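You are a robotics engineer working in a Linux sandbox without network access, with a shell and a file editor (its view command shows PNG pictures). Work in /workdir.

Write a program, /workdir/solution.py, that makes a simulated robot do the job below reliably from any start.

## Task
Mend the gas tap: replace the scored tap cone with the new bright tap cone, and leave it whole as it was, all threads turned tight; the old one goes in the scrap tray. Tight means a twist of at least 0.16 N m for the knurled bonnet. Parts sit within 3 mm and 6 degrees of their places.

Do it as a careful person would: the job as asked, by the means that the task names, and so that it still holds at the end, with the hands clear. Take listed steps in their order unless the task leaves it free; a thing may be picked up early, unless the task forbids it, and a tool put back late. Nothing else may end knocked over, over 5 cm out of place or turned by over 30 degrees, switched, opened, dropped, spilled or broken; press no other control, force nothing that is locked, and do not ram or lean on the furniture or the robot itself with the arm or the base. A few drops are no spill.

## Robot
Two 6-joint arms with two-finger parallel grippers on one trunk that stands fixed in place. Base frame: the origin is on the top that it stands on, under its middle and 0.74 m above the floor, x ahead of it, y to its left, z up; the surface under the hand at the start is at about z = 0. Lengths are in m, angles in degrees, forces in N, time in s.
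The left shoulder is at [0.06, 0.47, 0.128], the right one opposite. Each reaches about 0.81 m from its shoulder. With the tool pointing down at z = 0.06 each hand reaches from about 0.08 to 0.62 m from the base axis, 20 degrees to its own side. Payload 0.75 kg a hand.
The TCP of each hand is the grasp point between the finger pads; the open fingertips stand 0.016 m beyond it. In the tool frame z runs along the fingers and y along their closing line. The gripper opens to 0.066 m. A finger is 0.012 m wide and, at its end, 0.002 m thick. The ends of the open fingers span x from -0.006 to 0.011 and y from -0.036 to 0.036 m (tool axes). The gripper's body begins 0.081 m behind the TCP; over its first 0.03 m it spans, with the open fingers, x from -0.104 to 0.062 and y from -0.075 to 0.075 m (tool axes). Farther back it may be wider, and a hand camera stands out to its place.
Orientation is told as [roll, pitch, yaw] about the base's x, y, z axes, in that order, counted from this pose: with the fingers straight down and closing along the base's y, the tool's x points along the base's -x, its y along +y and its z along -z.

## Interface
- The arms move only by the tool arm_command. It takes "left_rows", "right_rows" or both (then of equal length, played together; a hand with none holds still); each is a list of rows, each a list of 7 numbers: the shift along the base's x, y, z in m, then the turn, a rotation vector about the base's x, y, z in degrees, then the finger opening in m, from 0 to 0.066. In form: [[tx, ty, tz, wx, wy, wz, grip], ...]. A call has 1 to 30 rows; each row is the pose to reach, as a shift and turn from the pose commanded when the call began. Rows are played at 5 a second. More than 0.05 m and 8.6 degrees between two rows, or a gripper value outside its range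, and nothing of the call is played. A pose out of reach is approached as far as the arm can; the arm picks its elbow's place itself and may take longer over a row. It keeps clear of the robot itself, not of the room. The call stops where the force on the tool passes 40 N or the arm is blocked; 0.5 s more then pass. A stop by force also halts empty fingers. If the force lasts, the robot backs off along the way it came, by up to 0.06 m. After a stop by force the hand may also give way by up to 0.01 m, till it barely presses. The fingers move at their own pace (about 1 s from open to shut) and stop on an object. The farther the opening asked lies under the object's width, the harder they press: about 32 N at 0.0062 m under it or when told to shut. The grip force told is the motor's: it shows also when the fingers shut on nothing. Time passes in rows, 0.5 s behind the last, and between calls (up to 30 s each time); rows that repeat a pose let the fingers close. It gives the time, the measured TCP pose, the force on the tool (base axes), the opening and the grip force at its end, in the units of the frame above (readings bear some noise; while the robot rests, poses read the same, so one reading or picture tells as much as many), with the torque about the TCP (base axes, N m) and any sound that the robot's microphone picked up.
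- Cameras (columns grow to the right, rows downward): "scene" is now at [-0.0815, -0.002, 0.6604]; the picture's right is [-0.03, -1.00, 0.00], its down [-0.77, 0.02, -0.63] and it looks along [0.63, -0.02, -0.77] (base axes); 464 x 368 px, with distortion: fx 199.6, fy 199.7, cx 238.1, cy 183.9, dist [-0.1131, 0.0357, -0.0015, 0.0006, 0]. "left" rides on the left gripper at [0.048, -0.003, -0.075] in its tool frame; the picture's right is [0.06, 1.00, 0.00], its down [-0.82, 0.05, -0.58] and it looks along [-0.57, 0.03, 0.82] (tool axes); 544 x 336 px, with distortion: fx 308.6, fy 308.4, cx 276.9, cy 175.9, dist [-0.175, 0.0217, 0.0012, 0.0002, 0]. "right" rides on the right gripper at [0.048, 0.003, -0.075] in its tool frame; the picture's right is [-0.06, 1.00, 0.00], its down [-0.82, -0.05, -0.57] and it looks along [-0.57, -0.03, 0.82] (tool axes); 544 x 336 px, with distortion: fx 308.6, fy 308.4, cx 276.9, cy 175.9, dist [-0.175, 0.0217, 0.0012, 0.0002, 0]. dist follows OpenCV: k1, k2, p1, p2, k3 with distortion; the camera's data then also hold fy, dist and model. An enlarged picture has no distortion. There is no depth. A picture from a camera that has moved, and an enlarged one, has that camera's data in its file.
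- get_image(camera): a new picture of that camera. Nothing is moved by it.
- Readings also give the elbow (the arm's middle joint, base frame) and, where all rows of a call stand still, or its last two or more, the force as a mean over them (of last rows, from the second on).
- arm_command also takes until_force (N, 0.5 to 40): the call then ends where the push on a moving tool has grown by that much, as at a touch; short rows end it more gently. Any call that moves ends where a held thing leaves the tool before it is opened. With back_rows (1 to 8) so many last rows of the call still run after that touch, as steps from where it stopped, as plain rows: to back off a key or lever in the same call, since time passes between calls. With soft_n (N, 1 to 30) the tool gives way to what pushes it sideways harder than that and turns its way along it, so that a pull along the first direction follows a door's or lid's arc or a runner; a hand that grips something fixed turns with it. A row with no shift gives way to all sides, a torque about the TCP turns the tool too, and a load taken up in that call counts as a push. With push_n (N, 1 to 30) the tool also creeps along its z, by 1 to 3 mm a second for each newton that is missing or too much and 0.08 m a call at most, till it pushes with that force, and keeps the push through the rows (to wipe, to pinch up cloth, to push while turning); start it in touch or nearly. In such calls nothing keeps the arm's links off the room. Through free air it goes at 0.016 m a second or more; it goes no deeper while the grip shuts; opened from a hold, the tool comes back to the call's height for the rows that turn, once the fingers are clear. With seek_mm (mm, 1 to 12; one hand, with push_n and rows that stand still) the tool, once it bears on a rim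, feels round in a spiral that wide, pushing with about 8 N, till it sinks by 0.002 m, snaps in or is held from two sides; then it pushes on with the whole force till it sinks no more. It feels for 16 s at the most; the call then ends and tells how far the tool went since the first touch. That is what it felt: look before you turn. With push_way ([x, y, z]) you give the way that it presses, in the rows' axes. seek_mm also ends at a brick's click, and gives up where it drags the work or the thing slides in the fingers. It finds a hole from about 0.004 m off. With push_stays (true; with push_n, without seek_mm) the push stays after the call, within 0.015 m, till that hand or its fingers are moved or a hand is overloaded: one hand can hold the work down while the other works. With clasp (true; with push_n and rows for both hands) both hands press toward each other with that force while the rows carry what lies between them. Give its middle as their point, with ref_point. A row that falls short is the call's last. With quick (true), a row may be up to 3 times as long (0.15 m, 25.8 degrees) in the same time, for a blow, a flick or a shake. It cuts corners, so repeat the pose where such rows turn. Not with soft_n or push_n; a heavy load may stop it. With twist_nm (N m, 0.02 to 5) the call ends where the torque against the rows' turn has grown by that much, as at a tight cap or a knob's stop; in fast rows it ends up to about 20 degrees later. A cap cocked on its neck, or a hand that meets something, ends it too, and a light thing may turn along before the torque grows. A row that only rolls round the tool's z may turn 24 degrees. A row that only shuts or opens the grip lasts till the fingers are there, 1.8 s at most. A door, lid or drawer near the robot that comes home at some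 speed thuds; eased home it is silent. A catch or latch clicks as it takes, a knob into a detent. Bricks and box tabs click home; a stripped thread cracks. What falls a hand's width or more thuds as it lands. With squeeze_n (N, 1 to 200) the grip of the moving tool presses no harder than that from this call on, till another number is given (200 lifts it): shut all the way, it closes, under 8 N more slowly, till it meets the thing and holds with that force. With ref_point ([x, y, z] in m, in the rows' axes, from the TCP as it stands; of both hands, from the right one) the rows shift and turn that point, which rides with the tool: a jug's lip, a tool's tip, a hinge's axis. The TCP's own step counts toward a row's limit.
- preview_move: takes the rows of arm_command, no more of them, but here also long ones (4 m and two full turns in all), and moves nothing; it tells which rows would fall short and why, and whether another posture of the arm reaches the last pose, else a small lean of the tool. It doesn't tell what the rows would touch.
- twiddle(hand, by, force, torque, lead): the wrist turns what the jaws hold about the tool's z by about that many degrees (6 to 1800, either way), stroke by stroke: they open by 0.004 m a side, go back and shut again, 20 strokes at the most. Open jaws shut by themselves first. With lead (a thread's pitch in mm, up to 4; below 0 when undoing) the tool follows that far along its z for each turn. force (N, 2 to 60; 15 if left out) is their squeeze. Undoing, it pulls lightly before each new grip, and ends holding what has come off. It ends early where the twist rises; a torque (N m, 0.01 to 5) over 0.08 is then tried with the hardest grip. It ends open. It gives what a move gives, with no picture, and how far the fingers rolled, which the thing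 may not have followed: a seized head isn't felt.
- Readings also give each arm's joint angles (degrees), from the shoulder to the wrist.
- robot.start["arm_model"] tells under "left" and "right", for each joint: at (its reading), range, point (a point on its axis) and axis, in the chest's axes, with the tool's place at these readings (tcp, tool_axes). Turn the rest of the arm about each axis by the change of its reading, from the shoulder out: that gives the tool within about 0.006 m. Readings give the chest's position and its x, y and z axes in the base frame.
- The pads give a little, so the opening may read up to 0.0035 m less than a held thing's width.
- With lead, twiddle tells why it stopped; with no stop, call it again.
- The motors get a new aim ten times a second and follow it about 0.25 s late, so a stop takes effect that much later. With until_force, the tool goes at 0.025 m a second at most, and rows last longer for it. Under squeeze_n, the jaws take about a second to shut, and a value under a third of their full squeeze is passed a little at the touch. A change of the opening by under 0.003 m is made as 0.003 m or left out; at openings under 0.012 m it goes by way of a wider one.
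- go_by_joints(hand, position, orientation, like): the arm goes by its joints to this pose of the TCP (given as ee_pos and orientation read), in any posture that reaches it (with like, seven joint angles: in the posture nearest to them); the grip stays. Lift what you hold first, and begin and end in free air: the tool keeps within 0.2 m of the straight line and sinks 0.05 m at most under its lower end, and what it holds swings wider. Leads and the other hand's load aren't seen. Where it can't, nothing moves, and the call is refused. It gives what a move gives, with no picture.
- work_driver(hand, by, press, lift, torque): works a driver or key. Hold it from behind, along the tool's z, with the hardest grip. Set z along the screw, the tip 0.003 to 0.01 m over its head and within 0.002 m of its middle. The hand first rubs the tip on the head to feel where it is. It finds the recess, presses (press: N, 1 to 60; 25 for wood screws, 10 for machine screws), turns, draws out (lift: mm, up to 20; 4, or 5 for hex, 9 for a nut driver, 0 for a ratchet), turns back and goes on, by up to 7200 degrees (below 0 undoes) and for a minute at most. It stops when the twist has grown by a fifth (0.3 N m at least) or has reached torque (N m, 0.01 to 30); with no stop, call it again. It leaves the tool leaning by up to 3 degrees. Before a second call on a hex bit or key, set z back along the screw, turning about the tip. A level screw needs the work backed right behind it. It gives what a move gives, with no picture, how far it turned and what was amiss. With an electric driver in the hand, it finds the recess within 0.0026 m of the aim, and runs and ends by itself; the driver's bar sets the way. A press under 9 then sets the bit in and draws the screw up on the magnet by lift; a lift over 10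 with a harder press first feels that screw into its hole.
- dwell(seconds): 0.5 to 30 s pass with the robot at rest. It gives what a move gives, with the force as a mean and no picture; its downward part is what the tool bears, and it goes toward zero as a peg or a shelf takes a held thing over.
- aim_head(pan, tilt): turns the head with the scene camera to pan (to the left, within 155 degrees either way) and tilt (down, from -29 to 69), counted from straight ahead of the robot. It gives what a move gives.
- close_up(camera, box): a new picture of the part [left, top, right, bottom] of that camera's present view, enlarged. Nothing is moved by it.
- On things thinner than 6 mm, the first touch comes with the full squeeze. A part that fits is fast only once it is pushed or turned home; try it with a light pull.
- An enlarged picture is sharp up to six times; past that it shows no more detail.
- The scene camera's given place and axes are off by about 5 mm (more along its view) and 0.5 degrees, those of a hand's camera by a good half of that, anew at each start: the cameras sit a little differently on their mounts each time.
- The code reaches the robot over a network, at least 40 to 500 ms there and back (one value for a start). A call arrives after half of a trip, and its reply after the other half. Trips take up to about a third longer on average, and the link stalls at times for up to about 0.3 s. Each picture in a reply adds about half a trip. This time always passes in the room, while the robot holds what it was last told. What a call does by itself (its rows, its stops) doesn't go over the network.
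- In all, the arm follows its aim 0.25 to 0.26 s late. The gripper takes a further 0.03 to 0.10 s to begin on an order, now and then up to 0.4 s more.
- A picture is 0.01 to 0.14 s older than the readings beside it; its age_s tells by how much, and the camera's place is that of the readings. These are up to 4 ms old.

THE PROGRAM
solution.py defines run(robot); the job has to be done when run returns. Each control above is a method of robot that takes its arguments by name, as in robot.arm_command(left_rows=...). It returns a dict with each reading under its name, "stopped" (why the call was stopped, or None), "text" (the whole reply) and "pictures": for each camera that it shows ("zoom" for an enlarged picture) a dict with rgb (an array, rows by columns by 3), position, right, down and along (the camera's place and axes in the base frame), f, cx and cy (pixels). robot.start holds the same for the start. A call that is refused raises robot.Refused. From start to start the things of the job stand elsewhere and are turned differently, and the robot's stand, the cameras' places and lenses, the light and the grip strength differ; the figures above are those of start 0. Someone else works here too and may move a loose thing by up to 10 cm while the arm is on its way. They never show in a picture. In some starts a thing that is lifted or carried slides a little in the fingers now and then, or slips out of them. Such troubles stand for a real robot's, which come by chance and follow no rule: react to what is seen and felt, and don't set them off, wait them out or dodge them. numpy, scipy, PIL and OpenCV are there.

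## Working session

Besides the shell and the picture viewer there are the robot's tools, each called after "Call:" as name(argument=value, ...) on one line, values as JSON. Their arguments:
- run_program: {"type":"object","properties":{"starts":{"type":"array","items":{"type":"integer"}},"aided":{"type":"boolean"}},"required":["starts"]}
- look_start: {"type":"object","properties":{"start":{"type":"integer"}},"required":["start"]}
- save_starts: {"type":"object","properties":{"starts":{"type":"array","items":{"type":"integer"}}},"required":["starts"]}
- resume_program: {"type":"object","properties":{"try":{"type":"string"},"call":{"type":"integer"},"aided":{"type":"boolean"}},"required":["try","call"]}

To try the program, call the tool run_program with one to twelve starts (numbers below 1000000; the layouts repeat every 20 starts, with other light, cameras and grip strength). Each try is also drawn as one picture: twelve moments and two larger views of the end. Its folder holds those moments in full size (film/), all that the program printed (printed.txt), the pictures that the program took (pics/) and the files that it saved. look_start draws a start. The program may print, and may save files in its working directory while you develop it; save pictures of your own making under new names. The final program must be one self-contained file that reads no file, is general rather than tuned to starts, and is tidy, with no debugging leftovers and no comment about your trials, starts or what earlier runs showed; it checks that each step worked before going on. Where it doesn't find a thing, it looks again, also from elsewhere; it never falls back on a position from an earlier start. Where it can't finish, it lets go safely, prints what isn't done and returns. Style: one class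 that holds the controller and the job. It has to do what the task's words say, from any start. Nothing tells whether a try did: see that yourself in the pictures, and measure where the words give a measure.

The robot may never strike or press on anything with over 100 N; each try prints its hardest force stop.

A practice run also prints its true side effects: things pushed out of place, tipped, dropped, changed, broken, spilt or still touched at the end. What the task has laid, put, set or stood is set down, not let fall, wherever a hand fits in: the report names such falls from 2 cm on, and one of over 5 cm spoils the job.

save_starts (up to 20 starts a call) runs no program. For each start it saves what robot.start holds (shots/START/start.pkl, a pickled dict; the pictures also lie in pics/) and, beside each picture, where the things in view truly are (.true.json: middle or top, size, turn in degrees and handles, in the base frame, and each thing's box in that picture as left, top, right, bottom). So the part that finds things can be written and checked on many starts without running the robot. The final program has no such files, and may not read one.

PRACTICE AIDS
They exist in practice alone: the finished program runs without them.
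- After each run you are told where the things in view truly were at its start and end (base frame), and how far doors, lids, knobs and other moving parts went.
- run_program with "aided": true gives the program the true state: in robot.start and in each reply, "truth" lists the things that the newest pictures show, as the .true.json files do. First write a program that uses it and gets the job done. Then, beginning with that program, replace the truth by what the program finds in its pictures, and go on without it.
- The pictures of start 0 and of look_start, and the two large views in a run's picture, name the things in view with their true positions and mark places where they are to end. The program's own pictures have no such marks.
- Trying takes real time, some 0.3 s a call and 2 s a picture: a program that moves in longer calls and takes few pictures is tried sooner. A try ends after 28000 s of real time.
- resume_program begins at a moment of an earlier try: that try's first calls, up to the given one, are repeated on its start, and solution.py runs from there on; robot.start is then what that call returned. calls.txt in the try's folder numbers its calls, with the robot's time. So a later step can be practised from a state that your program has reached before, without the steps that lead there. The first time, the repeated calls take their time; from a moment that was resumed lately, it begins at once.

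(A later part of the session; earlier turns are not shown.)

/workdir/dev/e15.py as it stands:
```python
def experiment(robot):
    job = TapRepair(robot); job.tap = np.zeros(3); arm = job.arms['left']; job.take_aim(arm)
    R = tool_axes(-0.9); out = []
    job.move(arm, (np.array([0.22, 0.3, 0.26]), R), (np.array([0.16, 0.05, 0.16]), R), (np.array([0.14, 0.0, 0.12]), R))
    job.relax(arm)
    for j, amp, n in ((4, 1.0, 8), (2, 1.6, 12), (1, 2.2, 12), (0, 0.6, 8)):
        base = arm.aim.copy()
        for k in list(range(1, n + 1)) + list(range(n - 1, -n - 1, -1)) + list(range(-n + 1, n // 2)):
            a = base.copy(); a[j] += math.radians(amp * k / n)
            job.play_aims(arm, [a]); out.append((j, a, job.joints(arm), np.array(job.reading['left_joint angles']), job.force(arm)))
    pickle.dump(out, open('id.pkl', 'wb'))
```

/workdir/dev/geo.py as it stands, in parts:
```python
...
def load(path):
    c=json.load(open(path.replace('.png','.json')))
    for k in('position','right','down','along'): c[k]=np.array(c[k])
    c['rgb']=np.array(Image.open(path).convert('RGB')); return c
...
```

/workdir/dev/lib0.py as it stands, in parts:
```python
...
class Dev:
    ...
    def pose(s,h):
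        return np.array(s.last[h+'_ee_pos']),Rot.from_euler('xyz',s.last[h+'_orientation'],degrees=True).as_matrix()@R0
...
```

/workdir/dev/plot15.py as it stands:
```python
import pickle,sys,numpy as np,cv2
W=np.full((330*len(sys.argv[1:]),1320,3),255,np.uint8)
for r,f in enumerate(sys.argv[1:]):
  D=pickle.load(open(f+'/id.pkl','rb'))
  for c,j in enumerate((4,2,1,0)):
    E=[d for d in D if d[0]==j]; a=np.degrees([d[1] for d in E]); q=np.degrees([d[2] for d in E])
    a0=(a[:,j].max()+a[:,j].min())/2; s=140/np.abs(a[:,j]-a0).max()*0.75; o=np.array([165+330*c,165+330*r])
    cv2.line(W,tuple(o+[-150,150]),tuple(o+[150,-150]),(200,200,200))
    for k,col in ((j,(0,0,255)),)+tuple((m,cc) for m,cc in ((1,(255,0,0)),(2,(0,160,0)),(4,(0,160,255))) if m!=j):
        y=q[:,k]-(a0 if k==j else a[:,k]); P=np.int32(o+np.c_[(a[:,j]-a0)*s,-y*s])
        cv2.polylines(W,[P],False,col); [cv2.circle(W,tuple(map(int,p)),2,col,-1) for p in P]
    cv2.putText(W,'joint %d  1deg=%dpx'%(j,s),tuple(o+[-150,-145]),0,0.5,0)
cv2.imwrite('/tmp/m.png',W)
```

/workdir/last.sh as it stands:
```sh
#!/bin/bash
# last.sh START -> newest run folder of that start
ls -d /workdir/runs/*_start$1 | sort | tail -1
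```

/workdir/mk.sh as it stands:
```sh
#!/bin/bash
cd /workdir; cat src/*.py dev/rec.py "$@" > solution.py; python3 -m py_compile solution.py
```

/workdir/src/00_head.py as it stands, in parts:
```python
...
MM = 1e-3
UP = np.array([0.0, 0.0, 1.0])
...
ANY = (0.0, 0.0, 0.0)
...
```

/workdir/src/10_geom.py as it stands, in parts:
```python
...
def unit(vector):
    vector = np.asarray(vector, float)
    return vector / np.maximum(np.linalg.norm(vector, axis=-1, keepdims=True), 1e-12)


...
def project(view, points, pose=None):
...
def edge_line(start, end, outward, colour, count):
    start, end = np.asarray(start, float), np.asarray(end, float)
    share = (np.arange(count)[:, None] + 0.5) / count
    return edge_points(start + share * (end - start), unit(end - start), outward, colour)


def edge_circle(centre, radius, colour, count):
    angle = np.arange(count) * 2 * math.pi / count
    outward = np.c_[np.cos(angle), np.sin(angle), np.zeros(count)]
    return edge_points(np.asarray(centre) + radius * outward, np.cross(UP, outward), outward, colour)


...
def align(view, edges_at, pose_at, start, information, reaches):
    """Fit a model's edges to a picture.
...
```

Call:
run_program(starts=[8,3], aided=true)

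```text
start 8: the program ran to its end; ended at 142 s after 179 calls; force stops 0; side effects: none; picture: runs/023_start8/film.png
truly, at the start (base frame, m): bright tap cone middle [0.444, 0.187, 0.024], turned 90.0 degrees; knurled bonnet middle [0.38, 0.05, 0.079], turned -90.0 degrees; tap knob middle [0.38, 0.05, 0.127], turned -90.0 degrees; scrap tray top [0.246, -0.146, 0.006], turned -117.0 degrees; scrap tray middle [0.246, -0.146, 0.018], turned -117.0 degrees; leaflet middle [0.632, 0.149, 0.133], turned -90.0 degrees
truly, at the end (base frame, m): bright tap cone middle [0.444, 0.187, 0.024], turned 90.0 degrees; knurled bonnet middle [0.38, 0.05, 0.079], turned -90.0 degrees; tap knob middle [0.38, 0.05, 0.127], turned -90.0 degrees; scrap tray top [0.246, -0.146, 0.006], turned -117.0 degrees; scrap tray middle [0.246, -0.146, 0.018], turned -117.0 degrees; leaflet middle [0.632, 0.149, 0.133], turned -90.0 degrees

start 3: the program ran to its end; ended at 186 s after 180 calls; force stops 0; side effects: none; picture: runs/023_start3/film.png
truly, at the start (base frame, m): bright tap cone middle [0.373, 0.054, 0.024], turned 85.0 degrees; knurled bonnet middle [0.38, -0.05, 0.079], turned -90.0 degrees; tap knob middle [0.38, -0.05, 0.127], turned -90.0 degrees; scrap tray top [0.288, -0.277, 0.006], turned -57.0 degrees; scrap tray middle [0.288, -0.277, 0.018], turned -57.0 degrees; leaflet middle [0.576, -0.103, 0.133], turned -88.0 degrees
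truly, at the end (base frame, m): bright tap cone middle [0.373, 0.054, 0.024], turned 85.0 degrees; knurled bonnet middle [0.38, -0.05, 0.079], turned -90.0 degrees; tap knob middle [0.38, -0.05, 0.127], turned -90.0 degrees; scrap tray top [0.288, -0.277, 0.006], turned -57.0 degrees; scrap tray middle [0.288, -0.277, 0.018], turned -57.0 degrees; leaflet middle [0.576, -0.103, 0.133], turned -88.0 degrees
```

```bash
cd /workdir && python3 dev/plot15.py $(./last.sh 8) $(./last.sh 3)
```

```text
(no output)
```

View /tmp/m.png

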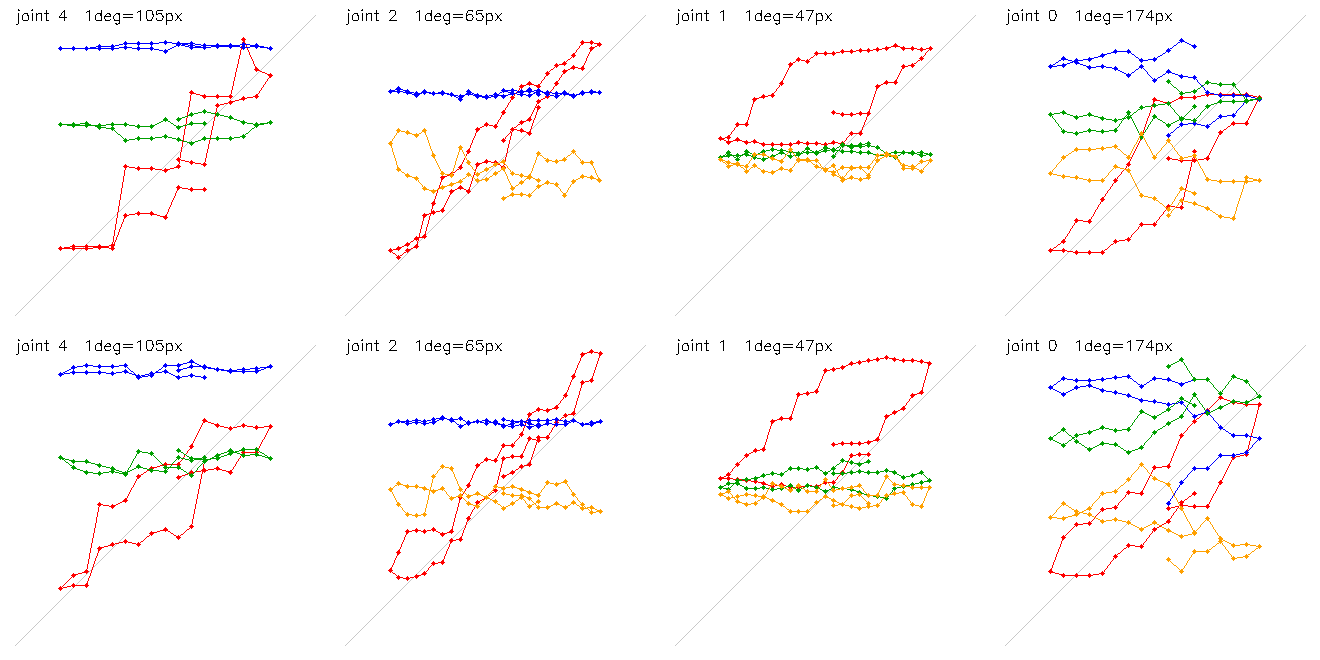

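```bash
cd /workdir && sed -i 's|a = base.copy(); a\[j\] += math.radians(amp \* k / n)|a = base.copy(); a[j] += math.radians(amp * k / n); a[5] += math.radians(1.2) * (-1) ** k|' dev/e15.py && ./mk.sh dev/e15.py
```

```text
(no output)
```

Call:
run_program(starts=[8,3], aided=true)

```text
start 8: the program ran to its end; ended at 144 s after 179 calls; force stops 0; side effects: none; picture: runs/024_start8/film.png
truly, at the start (base frame, m): bright tap cone middle [0.444, 0.187, 0.024], turned 90.0 degrees; knurled bonnet middle [0.38, 0.05, 0.079], turned -90.0 degrees; tap knob middle [0.38, 0.05, 0.127], turned -90.0 degrees; scrap tray top [0.246, -0.146, 0.006], turned -117.0 degrees; scrap tray middle [0.246, -0.146, 0.018], turned -117.0 degrees; leaflet middle [0.632, 0.149, 0.133], turned -90.0 degrees
truly, at the end (base frame, m): bright tap cone middle [0.444, 0.187, 0.024], turned 90.0 degrees; knurled bonnet middle [0.38, 0.05, 0.079], turned -90.0 degrees; tap knob middle [0.38, 0.05, 0.127], turned -90.0 degrees; scrap tray top [0.246, -0.146, 0.006], turned -117.0 degrees; scrap tray middle [0.246, -0.146, 0.018], turned -117.0 degrees; leaflet middle [0.632, 0.149, 0.133], turned -90.0 degrees

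start 3: the program ran to its end; ended at 187 s after 180 calls; force stops 0; side effects: none; picture: runs/024_start3/film.png
truly, at the start (base frame, m): bright tap cone middle [0.373, 0.054, 0.024], turned 85.0 degrees; knurled bonnet middle [0.38, -0.05, 0.079], turned -90.0 degrees; tap knob middle [0.38, -0.05, 0.127], turned -90.0 degrees; scrap tray top [0.288, -0.277, 0.006], turned -57.0 degrees; scrap tray middle [0.288, -0.277, 0.018], turned -57.0 degrees; leaflet middle [0.576, -0.103, 0.133], turned -88.0 degrees
truly, at the end (base frame, m): bright tap cone middle [0.373, 0.054, 0.024], turned 85.0 degrees; knurled bonnet middle [0.38, -0.05, 0.079], turned -90.0 degrees; tap knob middle [0.38, -0.05, 0.127], turned -90.0 degrees; scrap tray top [0.288, -0.277, 0.006], turned -57.0 degrees; scrap tray middle [0.288, -0.277, 0.018], turned -57.0 degrees; leaflet middle [0.576, -0.103, 0.133], turned -88.0 degrees
```

```bash
cd /workdir && python3 dev/plot15.py $(./last.sh 8) $(./last.sh 3)
```

```text
(no output)
```

View /tmp/m.png

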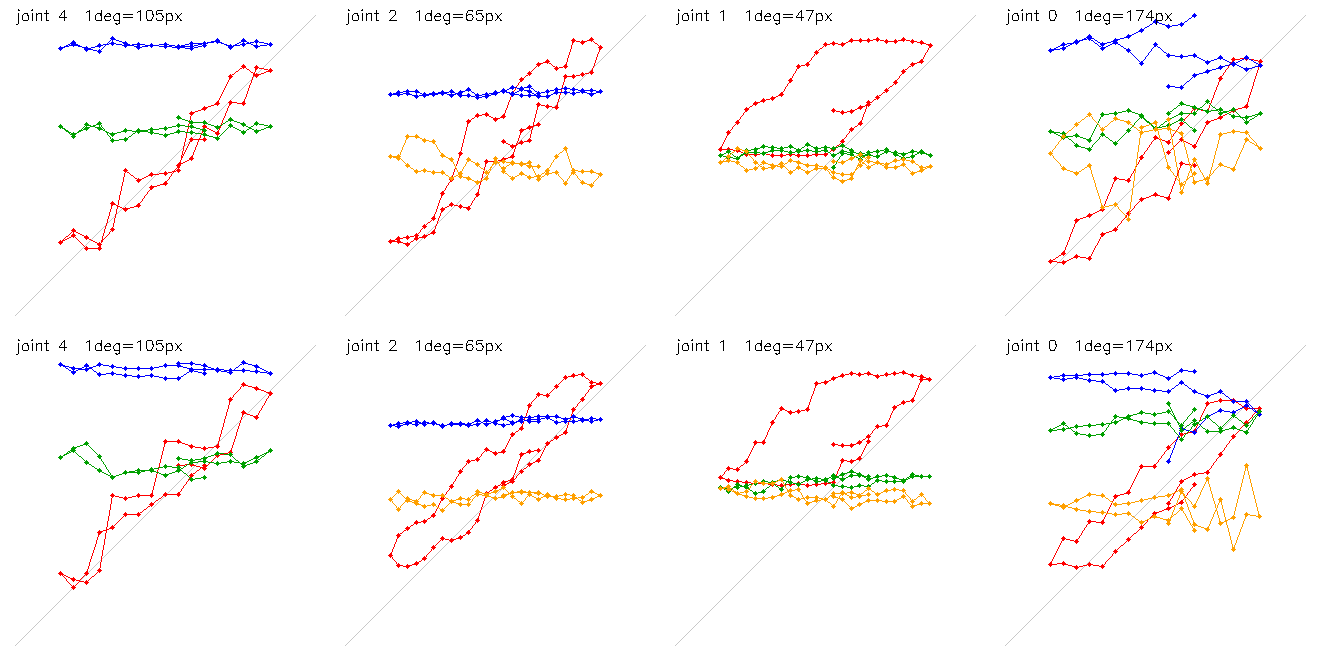

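```bash
cd /workdir && cat >> src/10_geom.py <<'E'


# A round part's profile is a list of (radius, height) corners, from its foot to its top.

def behind_round(profile, eye, points):
    """Whether the round part, standing at the origin, hides these points from the eye."""
    steps = points[:, None] + unit(eye - points)[:, None] * np.arange(1, 50, 1.5)[:, None] * MM
    heights = profile[:, 1] + 1e-7 * np.arange(len(profile))
    radius = np.interp(steps[..., 2], heights, profile[:, 0], left=0, right=0)
    return (np.hypot(steps[..., 0], steps[..., 1]) < radius - 0.15 * MM).any(1)


def round_edges(profile, rims, eye):
    """The rims and the outline of a round part that show from this place, in the part's frame."""
    edges = [edge_circle((0, 0, height), radius, ANY, 12 + round(radius / (0.5 * MM))) for radius, height in rims]
    toward = unit(eye * (1, 1, 0))
    for (low_radius, low), (high_radius, high) in zip(profile, profile[1:]):
        if high - low < 5 * MM:
            continue
        slope = (high_radius - low_radius) / (high - low)
        cosine = (low_radius + slope * (eye[2] - low)) / max(np.linalg.norm(eye[:2]), 1e-6)
        if abs(cosine) < 0.95:
            for side in (-1, 1):
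                outward = cosine * toward + side * math.sqrt(1 - cosine ** 2) * np.cross(UP, toward)
                edges.append(edge_line(low_radius * outward + low * UP, high_radius * outward + high * UP,
                                       outward, ANY, round((high - low) / (2.5 * MM))))
    edges = np.concatenate(edges)
    return edges[~behind_round(profile, eye, edges[:, 0])]
E
cat > dev/L.py <<'E'
import pickle,sys,glob,json,numpy as np,math,cv2
from types import SimpleNamespace
G={}; exec(''.join(open(f).read() for f in sorted(glob.glob('/workdir/src/*.py'))),G); globals().update(G)
np.set_printoptions(suppress=True,linewidth=200,precision=2)
def loadviews(f):
    out=[]
    for t,d in pickle.load(open(f,'rb')):
        v=SimpleNamespace(**d); v.image=np.float32(v.image); v.tag=t; out.append(v)
    return out
def crop(v,pts,good=None,size=400,pad=14,flip=True,text='',centre=None):
    c=(pts.max(0)+pts.min(0))/2; h=(pts.max(0)-pts.min(0)).max()/2+pad; s=size/(2*h); sg=-1 if flip else 1
    M=np.array([[sg*s,0,size/2-sg*s*c[0]],[0,sg*s,size/2-sg*s*c[1]]])
    im=cv2.warpAffine(np.uint8(np.clip(v.image[...,::-1],0,255)),M,(size,size),flags=cv2.INTER_CUBIC)
    for k,p in enumerate(pts@M[:,:2].T+M[:,2]):
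        cv2.circle(im,(int(p[0]*16),int(p[1]*16)),20,(255,0,255) if good is None or good[k] else (0,255,255),-1,cv2.LINE_AA,4)
    for i,t in enumerate(text.split('\n')): cv2.putText(im,t,(3,13+14*i),0,0.45,(0,255,255),1)
    return im
def sheet(ims,cols,f='/tmp/m.png'):
    h=max(i.shape[0] for i in ims);w=max(i.shape[1] for i in ims)
    W=np.zeros((h*((len(ims)+cols-1)//cols),w*cols,3),np.uint8)
    for k,i in enumerate(ims): W[h*(k//cols):h*(k//cols)+i.shape[0],w*(k%cols):w*(k%cols)+i.shape[1]]=i
    cv2.imwrite(f,W)
E
cat > dev/prof.py <<'E'
from L import *
V=loadviews('views020.pkl')
S=dict(cone=([(7.5,0),(11,26),(5.5,26),(5.5,46),(4.7,48)],[(7.5,0),(11,26),(4.7,48)]),
 spindle=([(11,0),(11,12),(4,12),(4,44),(3.2,46)],[(11,0),(11,12),(3.2,46)]),
 bonnet=([(20,0),(20,39)],[(20,0),(20,39),(4.7,39)]),
 knob=([(18,0),(18,19),(15,22)],[(18,0),(18,19),(15,22)]),
 spring=([(9,0),(9,13)],[(9,0),(9,13)]),
 neck=([(15,-18),(15,0)],[(15,0),(11.5,0)]))
T=np.array([.38,.05,0]); ims=[]
for i,n,P in ((10,'spindle',(.24,.153,0)),(11,'spring',(.201,.22,0)),(12,'cone',(.251,.301,0)),(13,'cone',(.444,.187,0)),(14,'bonnet',(.15,.033,0)),(15,'knob',(.169,.125,0)),(2,'spring',T+.07*UP),(5,'cone',T+.044*UP),(8,'neck',T+.068*UP)):
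    v=V[i]; pr,rims=[np.array(a)*MM for a in S[n]]; P=np.array(P)
    k=2 if i>9 else 0
    f=align(v,lambda pose:round_edges(pr,rims,pose[0]),lambda s:(v.origin-P-np.r_[s,0],v.axes),np.zeros(2),np.eye(2)/((3 if k else .01)*MM)**2,(10,6,4,3,2))
    print(n,f.state*1e3,f.support)
    ims.append(crop(v,project(v,f.edges[:,0],f.pose),f.good,text=n))
sheet(ims,3)
E
cd dev && python3 prof.py
```

```text
spindle [-1.36  0.61] 0.8217821782178217
spring [-0.28  0.32] 0.30357142857142855
cone [-1.29  0.79] 0.5463917525773195
cone [-0.78  1.77] 0.65625
bonnet [-0.84 -0.39] 0.78125
knob [-1.45 -0.88] 0.828125
spring [ 0. -0.] 0.30357142857142855
cone [-0. -0.] 0.2857142857142857
neck [0. 0.] 0.13186813186813187
```

View /tmp/m.png

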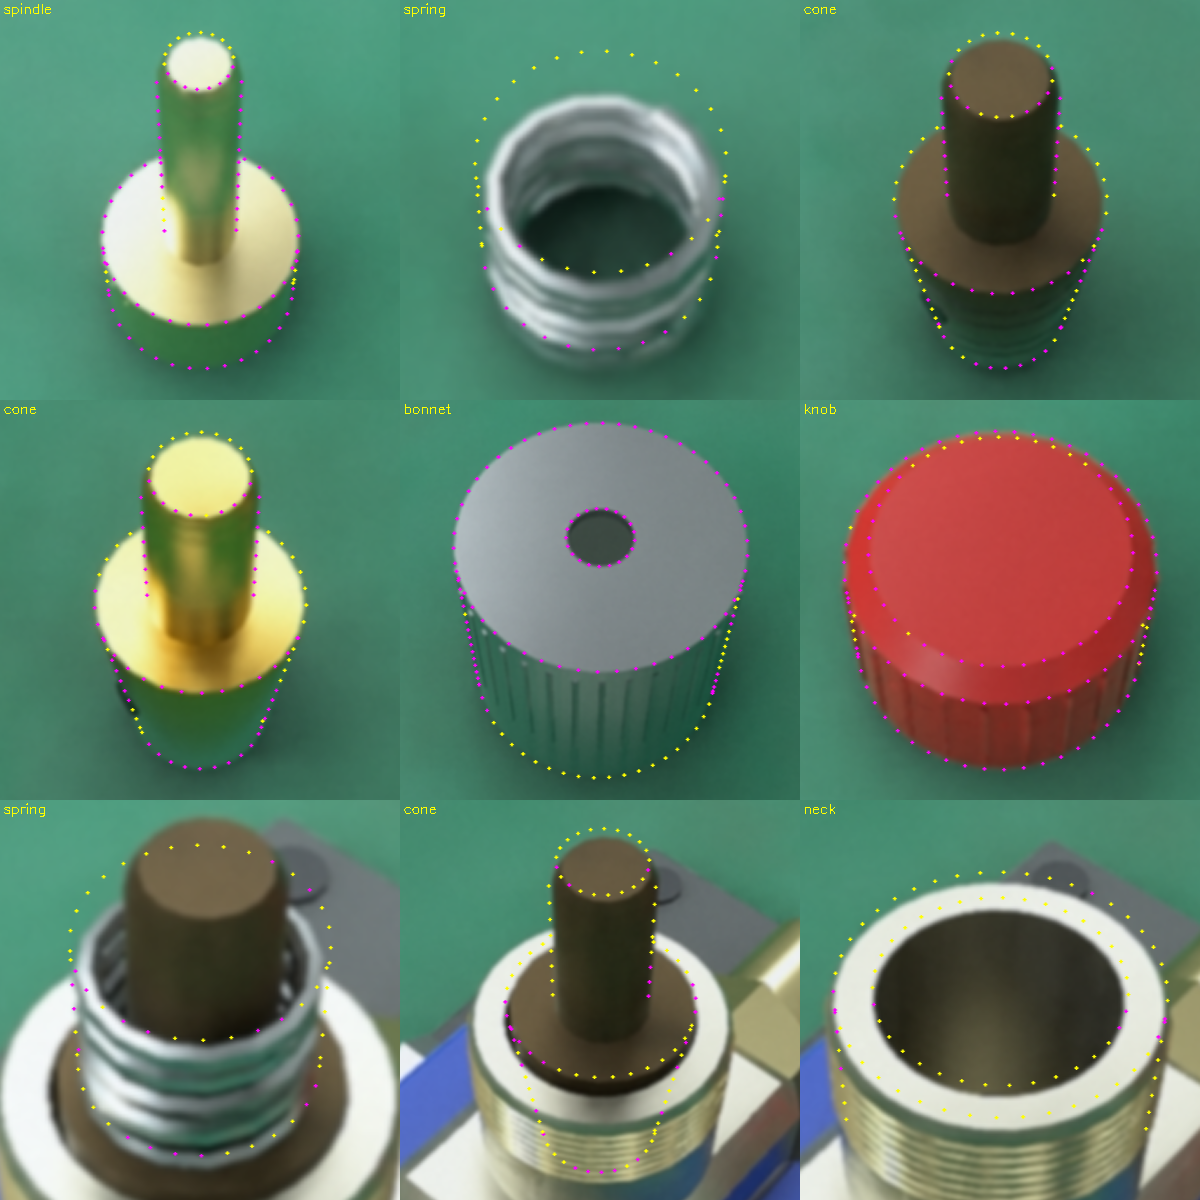

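```bash
cd /workdir; ls -la . src dev runs | head -120; cat mk.sh last.sh; wc -l src/* dev/*.py
```

```text
.:
total 84
drwxr-xr-x  9 agent agent  4096 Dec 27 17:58 .
drwxr-xr-x 22 root  root   4096 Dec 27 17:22 ..
drwxr-xr-x  2 agent agent  4096 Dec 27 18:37 __pycache__
drwxr-xr-x  2 agent agent  4096 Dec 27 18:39 dev
-rwxr-xr-x  1 agent agent   110 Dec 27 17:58 last.sh
-rwxr-xr-x  1 agent agent   103 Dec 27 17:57 mk.sh
-rw-r--r--  1 agent agent   696 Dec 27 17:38 mont.py
drwxr-xr-x  2 agent agent  4096 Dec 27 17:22 pics
drwxr-xr-x 36 agent agent  4096 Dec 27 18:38 runs
drwxr-xr-x 22 agent agent  4096 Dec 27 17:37 shots
-rw-r--r--  1 agent agent 28726 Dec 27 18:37 solution.py
drwxr-xr-x  2 agent agent  4096 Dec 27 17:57 src
drwxr-xr-x  3 agent agent  4096 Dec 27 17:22 start0
-rw-r--r--  1 agent agent   467 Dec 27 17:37 tab.py

dev:
total 8916
drwxr-xr-x 2 agent agent    4096 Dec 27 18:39 .
drwxr-xr-x 9 agent agent    4096 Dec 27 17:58 ..
-rw-r--r-- 1 agent agent    1348 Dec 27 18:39 L.py
-rw-r--r-- 1 agent agent    1327 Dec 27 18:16 aims.py
-rw-r--r-- 1 agent agent  249454 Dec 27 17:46 cal.pkl
-rw-r--r-- 1 agent agent    1146 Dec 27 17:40 e1.py
-rw-r--r-- 1 agent agent    1398 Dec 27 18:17 e10.py
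-rw-r--r-- 1 agent agent    1016 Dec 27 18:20 e11.py
-rw-r--r-- 1 agent agent    1136 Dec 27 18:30 e12.py
-rw-r--r-- 1 agent agent    2291 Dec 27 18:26 e13.py
-rw-r--r-- 1 agent agent    1577 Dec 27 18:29 e13b.py
-rw-r--r-- 1 agent agent    2684 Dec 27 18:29 e14.py
-rw-r--r-- 1 agent agent     778 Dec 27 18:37 e15.py
-rw-r--r-- 1 agent agent    1089 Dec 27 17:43 e2.py
-rw-r--r-- 1 agent agent    1105 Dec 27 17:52 e3.py
-rw-r--r-- 1 agent agent     752 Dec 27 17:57 e4.py
-rw-r--r-- 1 agent agent    1474 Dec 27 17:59 e5.py
-rw-r--r-- 1 agent agent    2006 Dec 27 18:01 e6.py
-rw-r--r-- 1 agent agent    1465 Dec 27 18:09 e7.py
-rw-r--r-- 1 agent agent     880 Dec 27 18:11 e8.py
-rw-r--r-- 1 agent agent    1533 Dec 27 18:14 e9.py
-rw-r--r-- 1 agent agent    1995 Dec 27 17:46 errfit.py
-rw-r--r-- 1 agent agent    2798 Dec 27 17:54 fing.py
-rw-r--r-- 1 agent agent    7609 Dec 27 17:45 fit0.py
-rw-r--r-- 1 agent agent    1074 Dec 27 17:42 geo.py
-rw-r--r-- 1 agent agent     110 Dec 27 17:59 idplot.py
-rw-r--r-- 1 agent agent     934 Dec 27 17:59 idtab.py
-rw-r--r-- 1 agent agent     968 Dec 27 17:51 kin.py
-rw-r--r-- 1 agent agent     502 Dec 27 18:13 lay.py
-rw-r--r-- 1 agent agent    2464 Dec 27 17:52 lib0.py
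-rw-r--r-- 1 agent agent    2422 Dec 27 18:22 lib1.py
-rw-r--r-- 1 agent agent     872 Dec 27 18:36 plot15.py
-rw-r--r-- 1 agent agent    1042 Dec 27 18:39 prof.py
-rw-r--r-- 1 agent agent    2787 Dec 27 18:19 rec.py
-rw-r--r-- 1 agent agent     496 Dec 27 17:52 showid.py
-rw-r--r-- 1 agent agent 8731330 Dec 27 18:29 views020.pkl
-rw-r--r-- 1 agent agent     855 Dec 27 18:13 vv.py

runs:
total 144
drwxr-xr-x 36 agent agent 4096 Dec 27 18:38 .
drwxr-xr-x  9 agent agent 4096 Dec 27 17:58 ..
drwxr-xr-x  3 agent agent 4096 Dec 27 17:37 002_start1
drwxr-xr-x  4 agent agent 4096 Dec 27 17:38 003_start0
drwxr-xr-x  4 agent agent 4096 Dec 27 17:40 004_start0
drwxr-xr-x  4 agent agent 4096 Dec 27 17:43 005_start10
drwxr-xr-x  4 agent agent 4096 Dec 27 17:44 005_start16
drwxr-xr-x  4 agent agent 4096 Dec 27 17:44 005_start2
drwxr-xr-x  4 agent agent 4096 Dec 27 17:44 005_start9
drwxr-xr-x  4 agent agent 4096 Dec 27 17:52 006_start9
drwxr-xr-x  4 agent agent 4096 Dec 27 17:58 007_start0
drwxr-xr-x  4 agent agent 4096 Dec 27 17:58 007_start1
drwxr-xr-x  4 agent agent 4096 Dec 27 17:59 008_start0
drwxr-xr-x  4 agent agent 4096 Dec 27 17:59 008_start1
drwxr-xr-x  4 agent agent 4096 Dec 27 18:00 009_start0
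drwxr-xr-x  4 agent agent 4096 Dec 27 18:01 010_start8
drwxr-xr-x  4 agent agent 4096 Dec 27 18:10 011_start8
drwxr-xr-x  4 agent agent 4096 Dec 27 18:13 012_start8
drwxr-xr-x  4 agent agent 4096 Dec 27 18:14 013_start8
drwxr-xr-x  4 agent agent 4096 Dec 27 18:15 014_start8
drwxr-xr-x  4 agent agent 4096 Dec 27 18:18 015_start8
drwxr-xr-x  4 agent agent 4096 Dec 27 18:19 016_start2
drwxr-xr-x  4 agent agent 4096 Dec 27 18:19 016_start8
drwxr-xr-x  4 agent agent 4096 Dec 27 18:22 017_start1
drwxr-xr-x  4 agent agent 4096 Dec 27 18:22 017_start2
drwxr-xr-x  4 agent agent 4096 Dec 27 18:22 017_start8
drwxr-xr-x  4 agent agent 4096 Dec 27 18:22 017_start9
drwxr-xr-x  4 agent agent 4096 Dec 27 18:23 018_start8
drwxr-xr-x  4 agent agent 4096 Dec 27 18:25 019_start8
drwxr-xr-x  4 agent agent 4096 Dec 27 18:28 020_start8
drwxr-xr-x  4 agent agent 4096 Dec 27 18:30 021_start8
drwxr-xr-x  4 agent agent 4096 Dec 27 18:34 022_start8
drwxr-xr-x  4 agent agent 4096 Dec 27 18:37 023_start3
drwxr-xr-x  4 agent agent 4096 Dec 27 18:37 023_start8
drwxr-xr-x  4 agent agent 4096 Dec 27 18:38 024_start3
drwxr-xr-x  4 agent agent 4096 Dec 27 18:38 024_start8

src:
total 40
drwxr-xr-x 2 agent agent  4096 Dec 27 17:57 .
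drwxr-xr-x 9 agent agent  4096 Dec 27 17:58 ..
-rw-r--r-- 1 agent agent  1270 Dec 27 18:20 00_head.py
-rw-r--r-- 1 agent agent 10448 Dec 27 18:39 10_geom.py
-rw-r--r-- 1 agent agent 15004 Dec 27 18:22 20_arm.py
#!/bin/bash
cd /workdir; cat src/*.py dev/rec.py "$@" > solution.py; python3 -m py_compile solution.py
#!/bin/bash
# last.sh START -> newest run folder of that start
ls -d /workdir/runs/*_start$1 | sort | tail -1
   32 src/00_head.py
  220 src/10_geom.py
  291 src/20_arm.py
   22 dev/L.py
   19 dev/aims.py
   23 dev/e1.py
   20 dev/e10.py
   16 dev/e11.py
   19 dev/e12.py
   35 dev/e13.py
   27 dev/e13b.py
   36 dev/e14.py
   11 dev/e15.py
   20 dev/e2.py
   23 dev/e3.py
   11 dev/e4.py
   27 dev/e5.py
   34 dev/e6.py
   24 dev/e7.py
   14 dev/e8.py
   27 dev/e9.py
   37 dev/errfit.py
   49 dev/fing.py
  129 dev/fit0.py
   20 dev/geo.py
    3 dev/idplot.py
   15 dev/idtab.py
   20 dev/kin.py
   13 dev/lay.py
   46 dev/lib0.py
   36 dev/lib1.py
   13 dev/plot15.py
   16 dev/prof.py
   45 dev/rec.py
    9 dev/showid.py
   14 dev/vv.py
 1416 total
```

```bash
cd /workdir; cat src/00_head.py src/10_geom.py
```

```text
"""Mend a gas tap: strip it, change the cone and build it up again."""
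import math
from types import SimpleNamespace

import cv2
import numpy as np
from scipy.spatial.transform import Rotation

MM = 1e-3
UP = np.array([0.0, 0.0, 1.0])
TOOL_DOWN = np.diag([-1.0, 1.0, -1.0])
JOINTS = [0, 1, 3, 4, 5, 6]
OPEN = 0.066

# How far each joint rests from its aim: its sag under weight, and its play through friction.
JOINT_LAG = np.radians([(0, 0.04), (-1.1, 1.1), (-0.25, 0.5), (0, 0), (0, 0.03), (0, 0)])
JOINT_LAG_SPREAD = np.radians([(0.15, 0.01), (0.5, 0.25), (0.4, 0.12), (0.15, 0), (0.3, 0), (0.15, 0)])
JOINT_GRAIN = np.radians([0.03, 0.05, 0.05, 0.05, 0.06, 0.2])

# Spread of an arm's unknown errors: joint zeros, camera shift, camera turn, place of its foot.
ARM_SPREAD = np.r_[np.radians([1.5, 1.0, 1.0, 3.0, 3.0, 3.0]), [3 * MM, 2.5 * MM, 4 * MM],
                   np.radians([0.3] * 3), [8 * MM] * 2]
# What these leave unexplained in a single view: shift and turn of the tool.
VIEW_SPREAD = np.r_[[0.3 * MM] * 3, np.radians([0.05] * 3)]

# Colour mixes that grow outward across an edge; ANY takes a change of any kind.
ANY = (0.0, 0.0, 0.0)
BRIGHTER = (0.5, 0.5, 0.5)
DARKER = (-0.5, -0.5, -0.5)
GREENER = (-1.0, 2.0, -1.0)

PLATE = (50 * MM, 75 * MM, 8 * MM)


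def turn(vector):
    """Rotation matrix of a rotation vector in radians."""
    return cv2.Rodrigues(np.asarray(vector, float))[0]


def turn_vector(matrix):
    return Rotation.from_matrix(matrix).as_rotvec()


def unit(vector):
    vector = np.asarray(vector, float)
    return vector / np.maximum(np.linalg.norm(vector, axis=-1, keepdims=True), 1e-12)


def tool_axes(yaw, lean=0.0):
    """Fingers down, the camera looking along yaw, the fingertips leaning that way (radians)."""
    return turn(UP * yaw) @ turn([0.0, -lean, 0.0]) @ TOOL_DOWN


def make_view(picture):
    left, _, right = np.linalg.svd(np.column_stack([picture[k] for k in ("right", "down", "along")]))
    return SimpleNamespace(
        origin=np.array(picture["position"], float), axes=left @ right,
        focal=np.array([picture["f"], picture.get("fy", picture["f"])], float),
        centre=np.array([picture["cx"], picture["cy"]], float),
        dist=np.array(picture.get("dist", np.zeros(5)), float),
        image=cv2.GaussianBlur(np.asarray(picture["rgb"], np.float32), (0, 0), 0.8),
        size=np.array(picture["rgb"].shape[1::-1]))


def project(view, points, pose=None):
    origin, axes = pose or (view.origin, view.axes)
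    local = (np.asarray(points) - origin) @ axes
    depth = np.maximum(local[..., 2], 1e-3)
    x, y = local[..., 0] / depth, local[..., 1] / depth
    k1, k2, p1, p2, k3 = view.dist
    r2 = np.minimum(x * x + y * y, 2.5)
    gain = 1 + r2 * (k1 + r2 * (k2 + r2 * k3))
    bent = np.stack([x * gain + 2 * p1 * x * y + p2 * (r2 + 2 * x * x),
                     y * gain + p1 * (r2 + 2 * y * y) + 2 * p2 * x * y], -1)
    return view.centre + view.focal * bent


def rays(view, pixels):
    pixels = np.asarray(pixels, float)
    flat = ((pixels - view.centre) / view.focal).reshape(-1, 1, 2)
    flat = cv2.undistortPoints(flat, np.eye(3), view.dist).reshape(pixels.shape)
    return unit(np.concatenate([flat, np.ones_like(flat[..., :1])], -1) @ view.axes.T)


def on_level(view, pixels, height):
    """Where the rays through these pixels meet a level plane."""
    way = rays(view, pixels)
    return view.origin + way * (height - view.origin[2]) / np.minimum(way[..., 2:], -1e-3)


def in_picture(view, pixels, margin=0):
    return ((pixels >= margin) & (pixels <= view.size - 1 - margin)).all(-1)


def sample(image, pixels):
    flat = np.float32(pixels).reshape(-1, 2)
    rows = np.resize(flat, (len(flat) // 1000 + 1, 1000, 2))
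    values = cv2.remap(image, rows, None, cv2.INTER_LINEAR, borderMode=cv2.BORDER_REPLICATE)
    return values.reshape((-1,) + image.shape[2:])[:len(flat)].reshape(pixels.shape[:-1] + image.shape[2:])


# An edge model is an array [n, 4, 3]: point, tangent, outward direction and colour mix.

def edge_points(points, tangents, outward, colour):
    return np.stack(np.broadcast_arrays(points, tangents, np.asarray(outward, float), np.asarray(colour, float)), 1)


def edge_line(start, end, outward, colour, count):
    start, end = np.asarray(start, float), np.asarray(end, float)
    share = (np.arange(count)[:, None] + 0.5) / count
    return edge_points(start + share * (end - start), unit(end - start), outward, colour)


def edge_circle(centre, radius, colour, count):
    angle = np.arange(count) * 2 * math.pi / count
    outward = np.c_[np.cos(angle), np.sin(angle), np.zeros(count)]
    return edge_points(np.asarray(centre) + radius * outward, np.cross(UP, outward), outward, colour)


def placed(edges, origin, axes):
    edges = edges.copy()
    edges[:, :3] = edges[:, :3] @ axes.T
    edges[:, 0] += origin
    return edges


def behind_box(eye, points, low, high):
    way = points - eye
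    way = np.where(np.abs(way) < 1e-9, 1e-9, way)
    a, b = (np.asarray(low) - eye) / way, (np.asarray(high) - eye) / way
    enter, leave = np.minimum(a, b).max(1), np.maximum(a, b).min(1)
    return (enter < leave) & (enter < 0.995) & (leave > 0)


def edge_normals(view, edges, pose):
    pixels = project(view, edges[:, 0], pose)
    along = unit(project(view, edges[:, 0] + 1e-4 * edges[:, 1], pose) - pixels)
    normals = np.c_[-along[:, 1], along[:, 0]]
    outward = project(view, edges[:, 0] + 1e-4 * edges[:, 2], pose) - pixels
    return pixels, normals * np.where((outward * normals).sum(1) < 0, -1, 1)[:, None]


def edge_strength(step, colours):
    """How well colour steps [..., n, 3] agree with the colour mixes [n, 3] of their edges."""
    return np.where(colours.any(-1), (step * colours).sum(-1), np.linalg.norm(step, axis=-1))


def find_edges(view, pixels, normals, colours, reach):
    """Offsets along the normals to the best edge within reach, and whether there is one."""
    offsets = np.arange(-reach - 1.5, reach + 1.6, 0.5)
    profile = sample(view.image, pixels + offsets[:, None, None] * normals)
    strength = edge_strength(profile[2:] - profile[:-2], colours)
    offsets, middle = offsets[2:-2], strength[1:-1]
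    peaks = np.where((middle >= strength[:-2]) & (middle >= strength[2:]), np.maximum(middle, 0), 0)
    best = np.argmax(np.sqrt(peaks) * np.exp(-0.5 * (offsets / reach) ** 2)[:, None], 0)
    column = np.arange(len(pixels))
    before, peak, after = (strength[best + k, column] for k in range(3))
    fine = 0.25 * (before - after) / np.minimum(before - 2 * peak + after, -1e-6)
    return offsets[best] + np.clip(fine, -0.5, 0.5), peaks[best, column] > 2.5


def align(view, edges_at, pose_at, start, information, reaches):
    """Fit a model's edges to a picture.

    For a parameter vector, pose_at gives the camera's pose in the model's frame; edges_at gives
    the edges that show from such a pose. start and information are the prior.
    """
    state = np.array(start, float)
    for reach in reaches:
        pose = pose_at(state)
        edges = edges_at(pose)
        pixels, normals = edge_normals(view, edges, pose)
        shown = in_picture(view, pixels, 3)
        if shown.sum() < 8:
            return SimpleNamespace(state=state, information=information, support=0.0, count=0, pose=pose)
        edges, pixels, normals = edges[shown], pixels[shown], normals[shown]
        offsets, found = find_edges(view, pixels, normals, edges[:, 3], reach)
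        slopes = np.column_stack([((project(view, edges[:, 0], pose_at(state + step)) - pixels) * normals).sum(1)
                                  for step in 1e-5 * np.eye(len(state))]) / 1e-5
        change = np.zeros(len(state))
        for width in (reach, reach / 2, reach / 3, reach / 4, reach / 4):
            misses = offsets - slopes @ change
            weights = found / (1 + (misses / width) ** 2) ** 2 / max(1.0, reach / 2) ** 2
            total = information + slopes.T @ (weights[:, None] * slopes)
            change = np.linalg.solve(total, slopes.T @ (weights * offsets) + information @ (start - state))
        state = state + change
    good = found & (np.abs(offsets - slopes @ change) < 1.0)
    return SimpleNamespace(state=state, information=total, support=good.mean(), count=int(good.sum()),
                           pose=pose_at(state), edges=edges, good=good)


def best_shift(view, edges, pose, shifts, width):
    """Scores of the model shifted by each of these vectors: how much of it lies on edges."""
    _, normals = edge_normals(view, edges, pose)
    pixels = project(view, edges[None, :, 0] + shifts[:, None], pose)
    step = sample(view.image, pixels + width * normals) - sample(view.image, pixels - width * normals)
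    return (np.tanh(edge_strength(step, edges[:, 3]) / 40) * in_picture(view, pixels)).mean(1)


def grid(*spans, step):
    axes = [np.arange(-round(span / step), round(span / step) + 1) * step for span in spans]
    return np.stack(np.meshgrid(*axes, indexing="ij"), -1).reshape(-1, len(spans))


def finger_edges():
    """Outline of the open fingers in the tool frame."""
    edges = []
    for side in (-1, 1):
        mirror = MM * np.array([1, side, 1])
        edges += [edge_line(mirror * (7.0, 32.6, 16), mirror * (0.1, 32.6, 16), UP, BRIGHTER, 8),
                  edge_line(mirror * (-1.35, 32.6, 16), mirror * (-16.8, 36.5, -31.6), (-1, 0, 0), BRIGHTER, 14),
                  edge_line(mirror * (8.43, 34.6, 16), mirror * (14.76, 46.0, -13.4), (1, 0, 1), BRIGHTER, 14)]
    return np.concatenate(edges)


def behind_fingers(view, pixels, gap):
    """Whether the fingers, at this opening, cover these pixels of a hand camera's view."""
    covered = np.zeros(len(pixels), bool)
    corners = MM * np.array([(10, -1.5, 17), (-3, -1.5, 17), (10, 3.5, 17), (-19, 2, -32), (24, 2, -40),
                             (22, 20, -30), (-19, 30, -32), (22, 45, -45)]) + (0, gap / 2, 0)
    for side in (-1, 1):
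        hull = cv2.convexHull(np.float32(project(view, corners * (1, side, 1), view.in_tool)))
        covered |= np.array([cv2.pointPolygonTest(hull, (float(u), float(v)), False) >= 0 for u, v in pixels], bool)
    return covered


# A round part's profile is a list of (radius, height) corners, from its foot to its top.

def behind_round(profile, eye, points):
    """Whether the round part, standing at the origin, hides these points from the eye."""
    steps = points[:, None] + unit(eye - points)[:, None] * np.arange(1, 50, 1.5)[:, None] * MM
    heights = profile[:, 1] + 1e-7 * np.arange(len(profile))
    radius = np.interp(steps[..., 2], heights, profile[:, 0], left=0, right=0)
    return (np.hypot(steps[..., 0], steps[..., 1]) < radius - 0.15 * MM).any(1)


def round_edges(profile, rims, eye):
    """The rims and the outline of a round part that show from this place, in the part's frame."""
    edges = [edge_circle((0, 0, height), radius, ANY, 12 + round(radius / (0.5 * MM))) for radius, height in rims]
    toward = unit(eye * (1, 1, 0))
    for (low_radius, low), (high_radius, high) in zip(profile, profile[1:]):
        if high - low < 5 * MM:
            continue
        slope = (high_radius - low_radius) / (high - low)
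        cosine = (low_radius + slope * (eye[2] - low)) / max(np.linalg.norm(eye[:2]), 1e-6)
        if abs(cosine) < 0.95:
            for side in (-1, 1):
                outward = cosine * toward + side * math.sqrt(1 - cosine ** 2) * np.cross(UP, toward)
                edges.append(edge_line(low_radius * outward + low * UP, high_radius * outward + high * UP,
                                       outward, ANY, round((high - low) / (2.5 * MM))))
    edges = np.concatenate(edges)
    return edges[~behind_round(profile, eye, edges[:, 0])]
```

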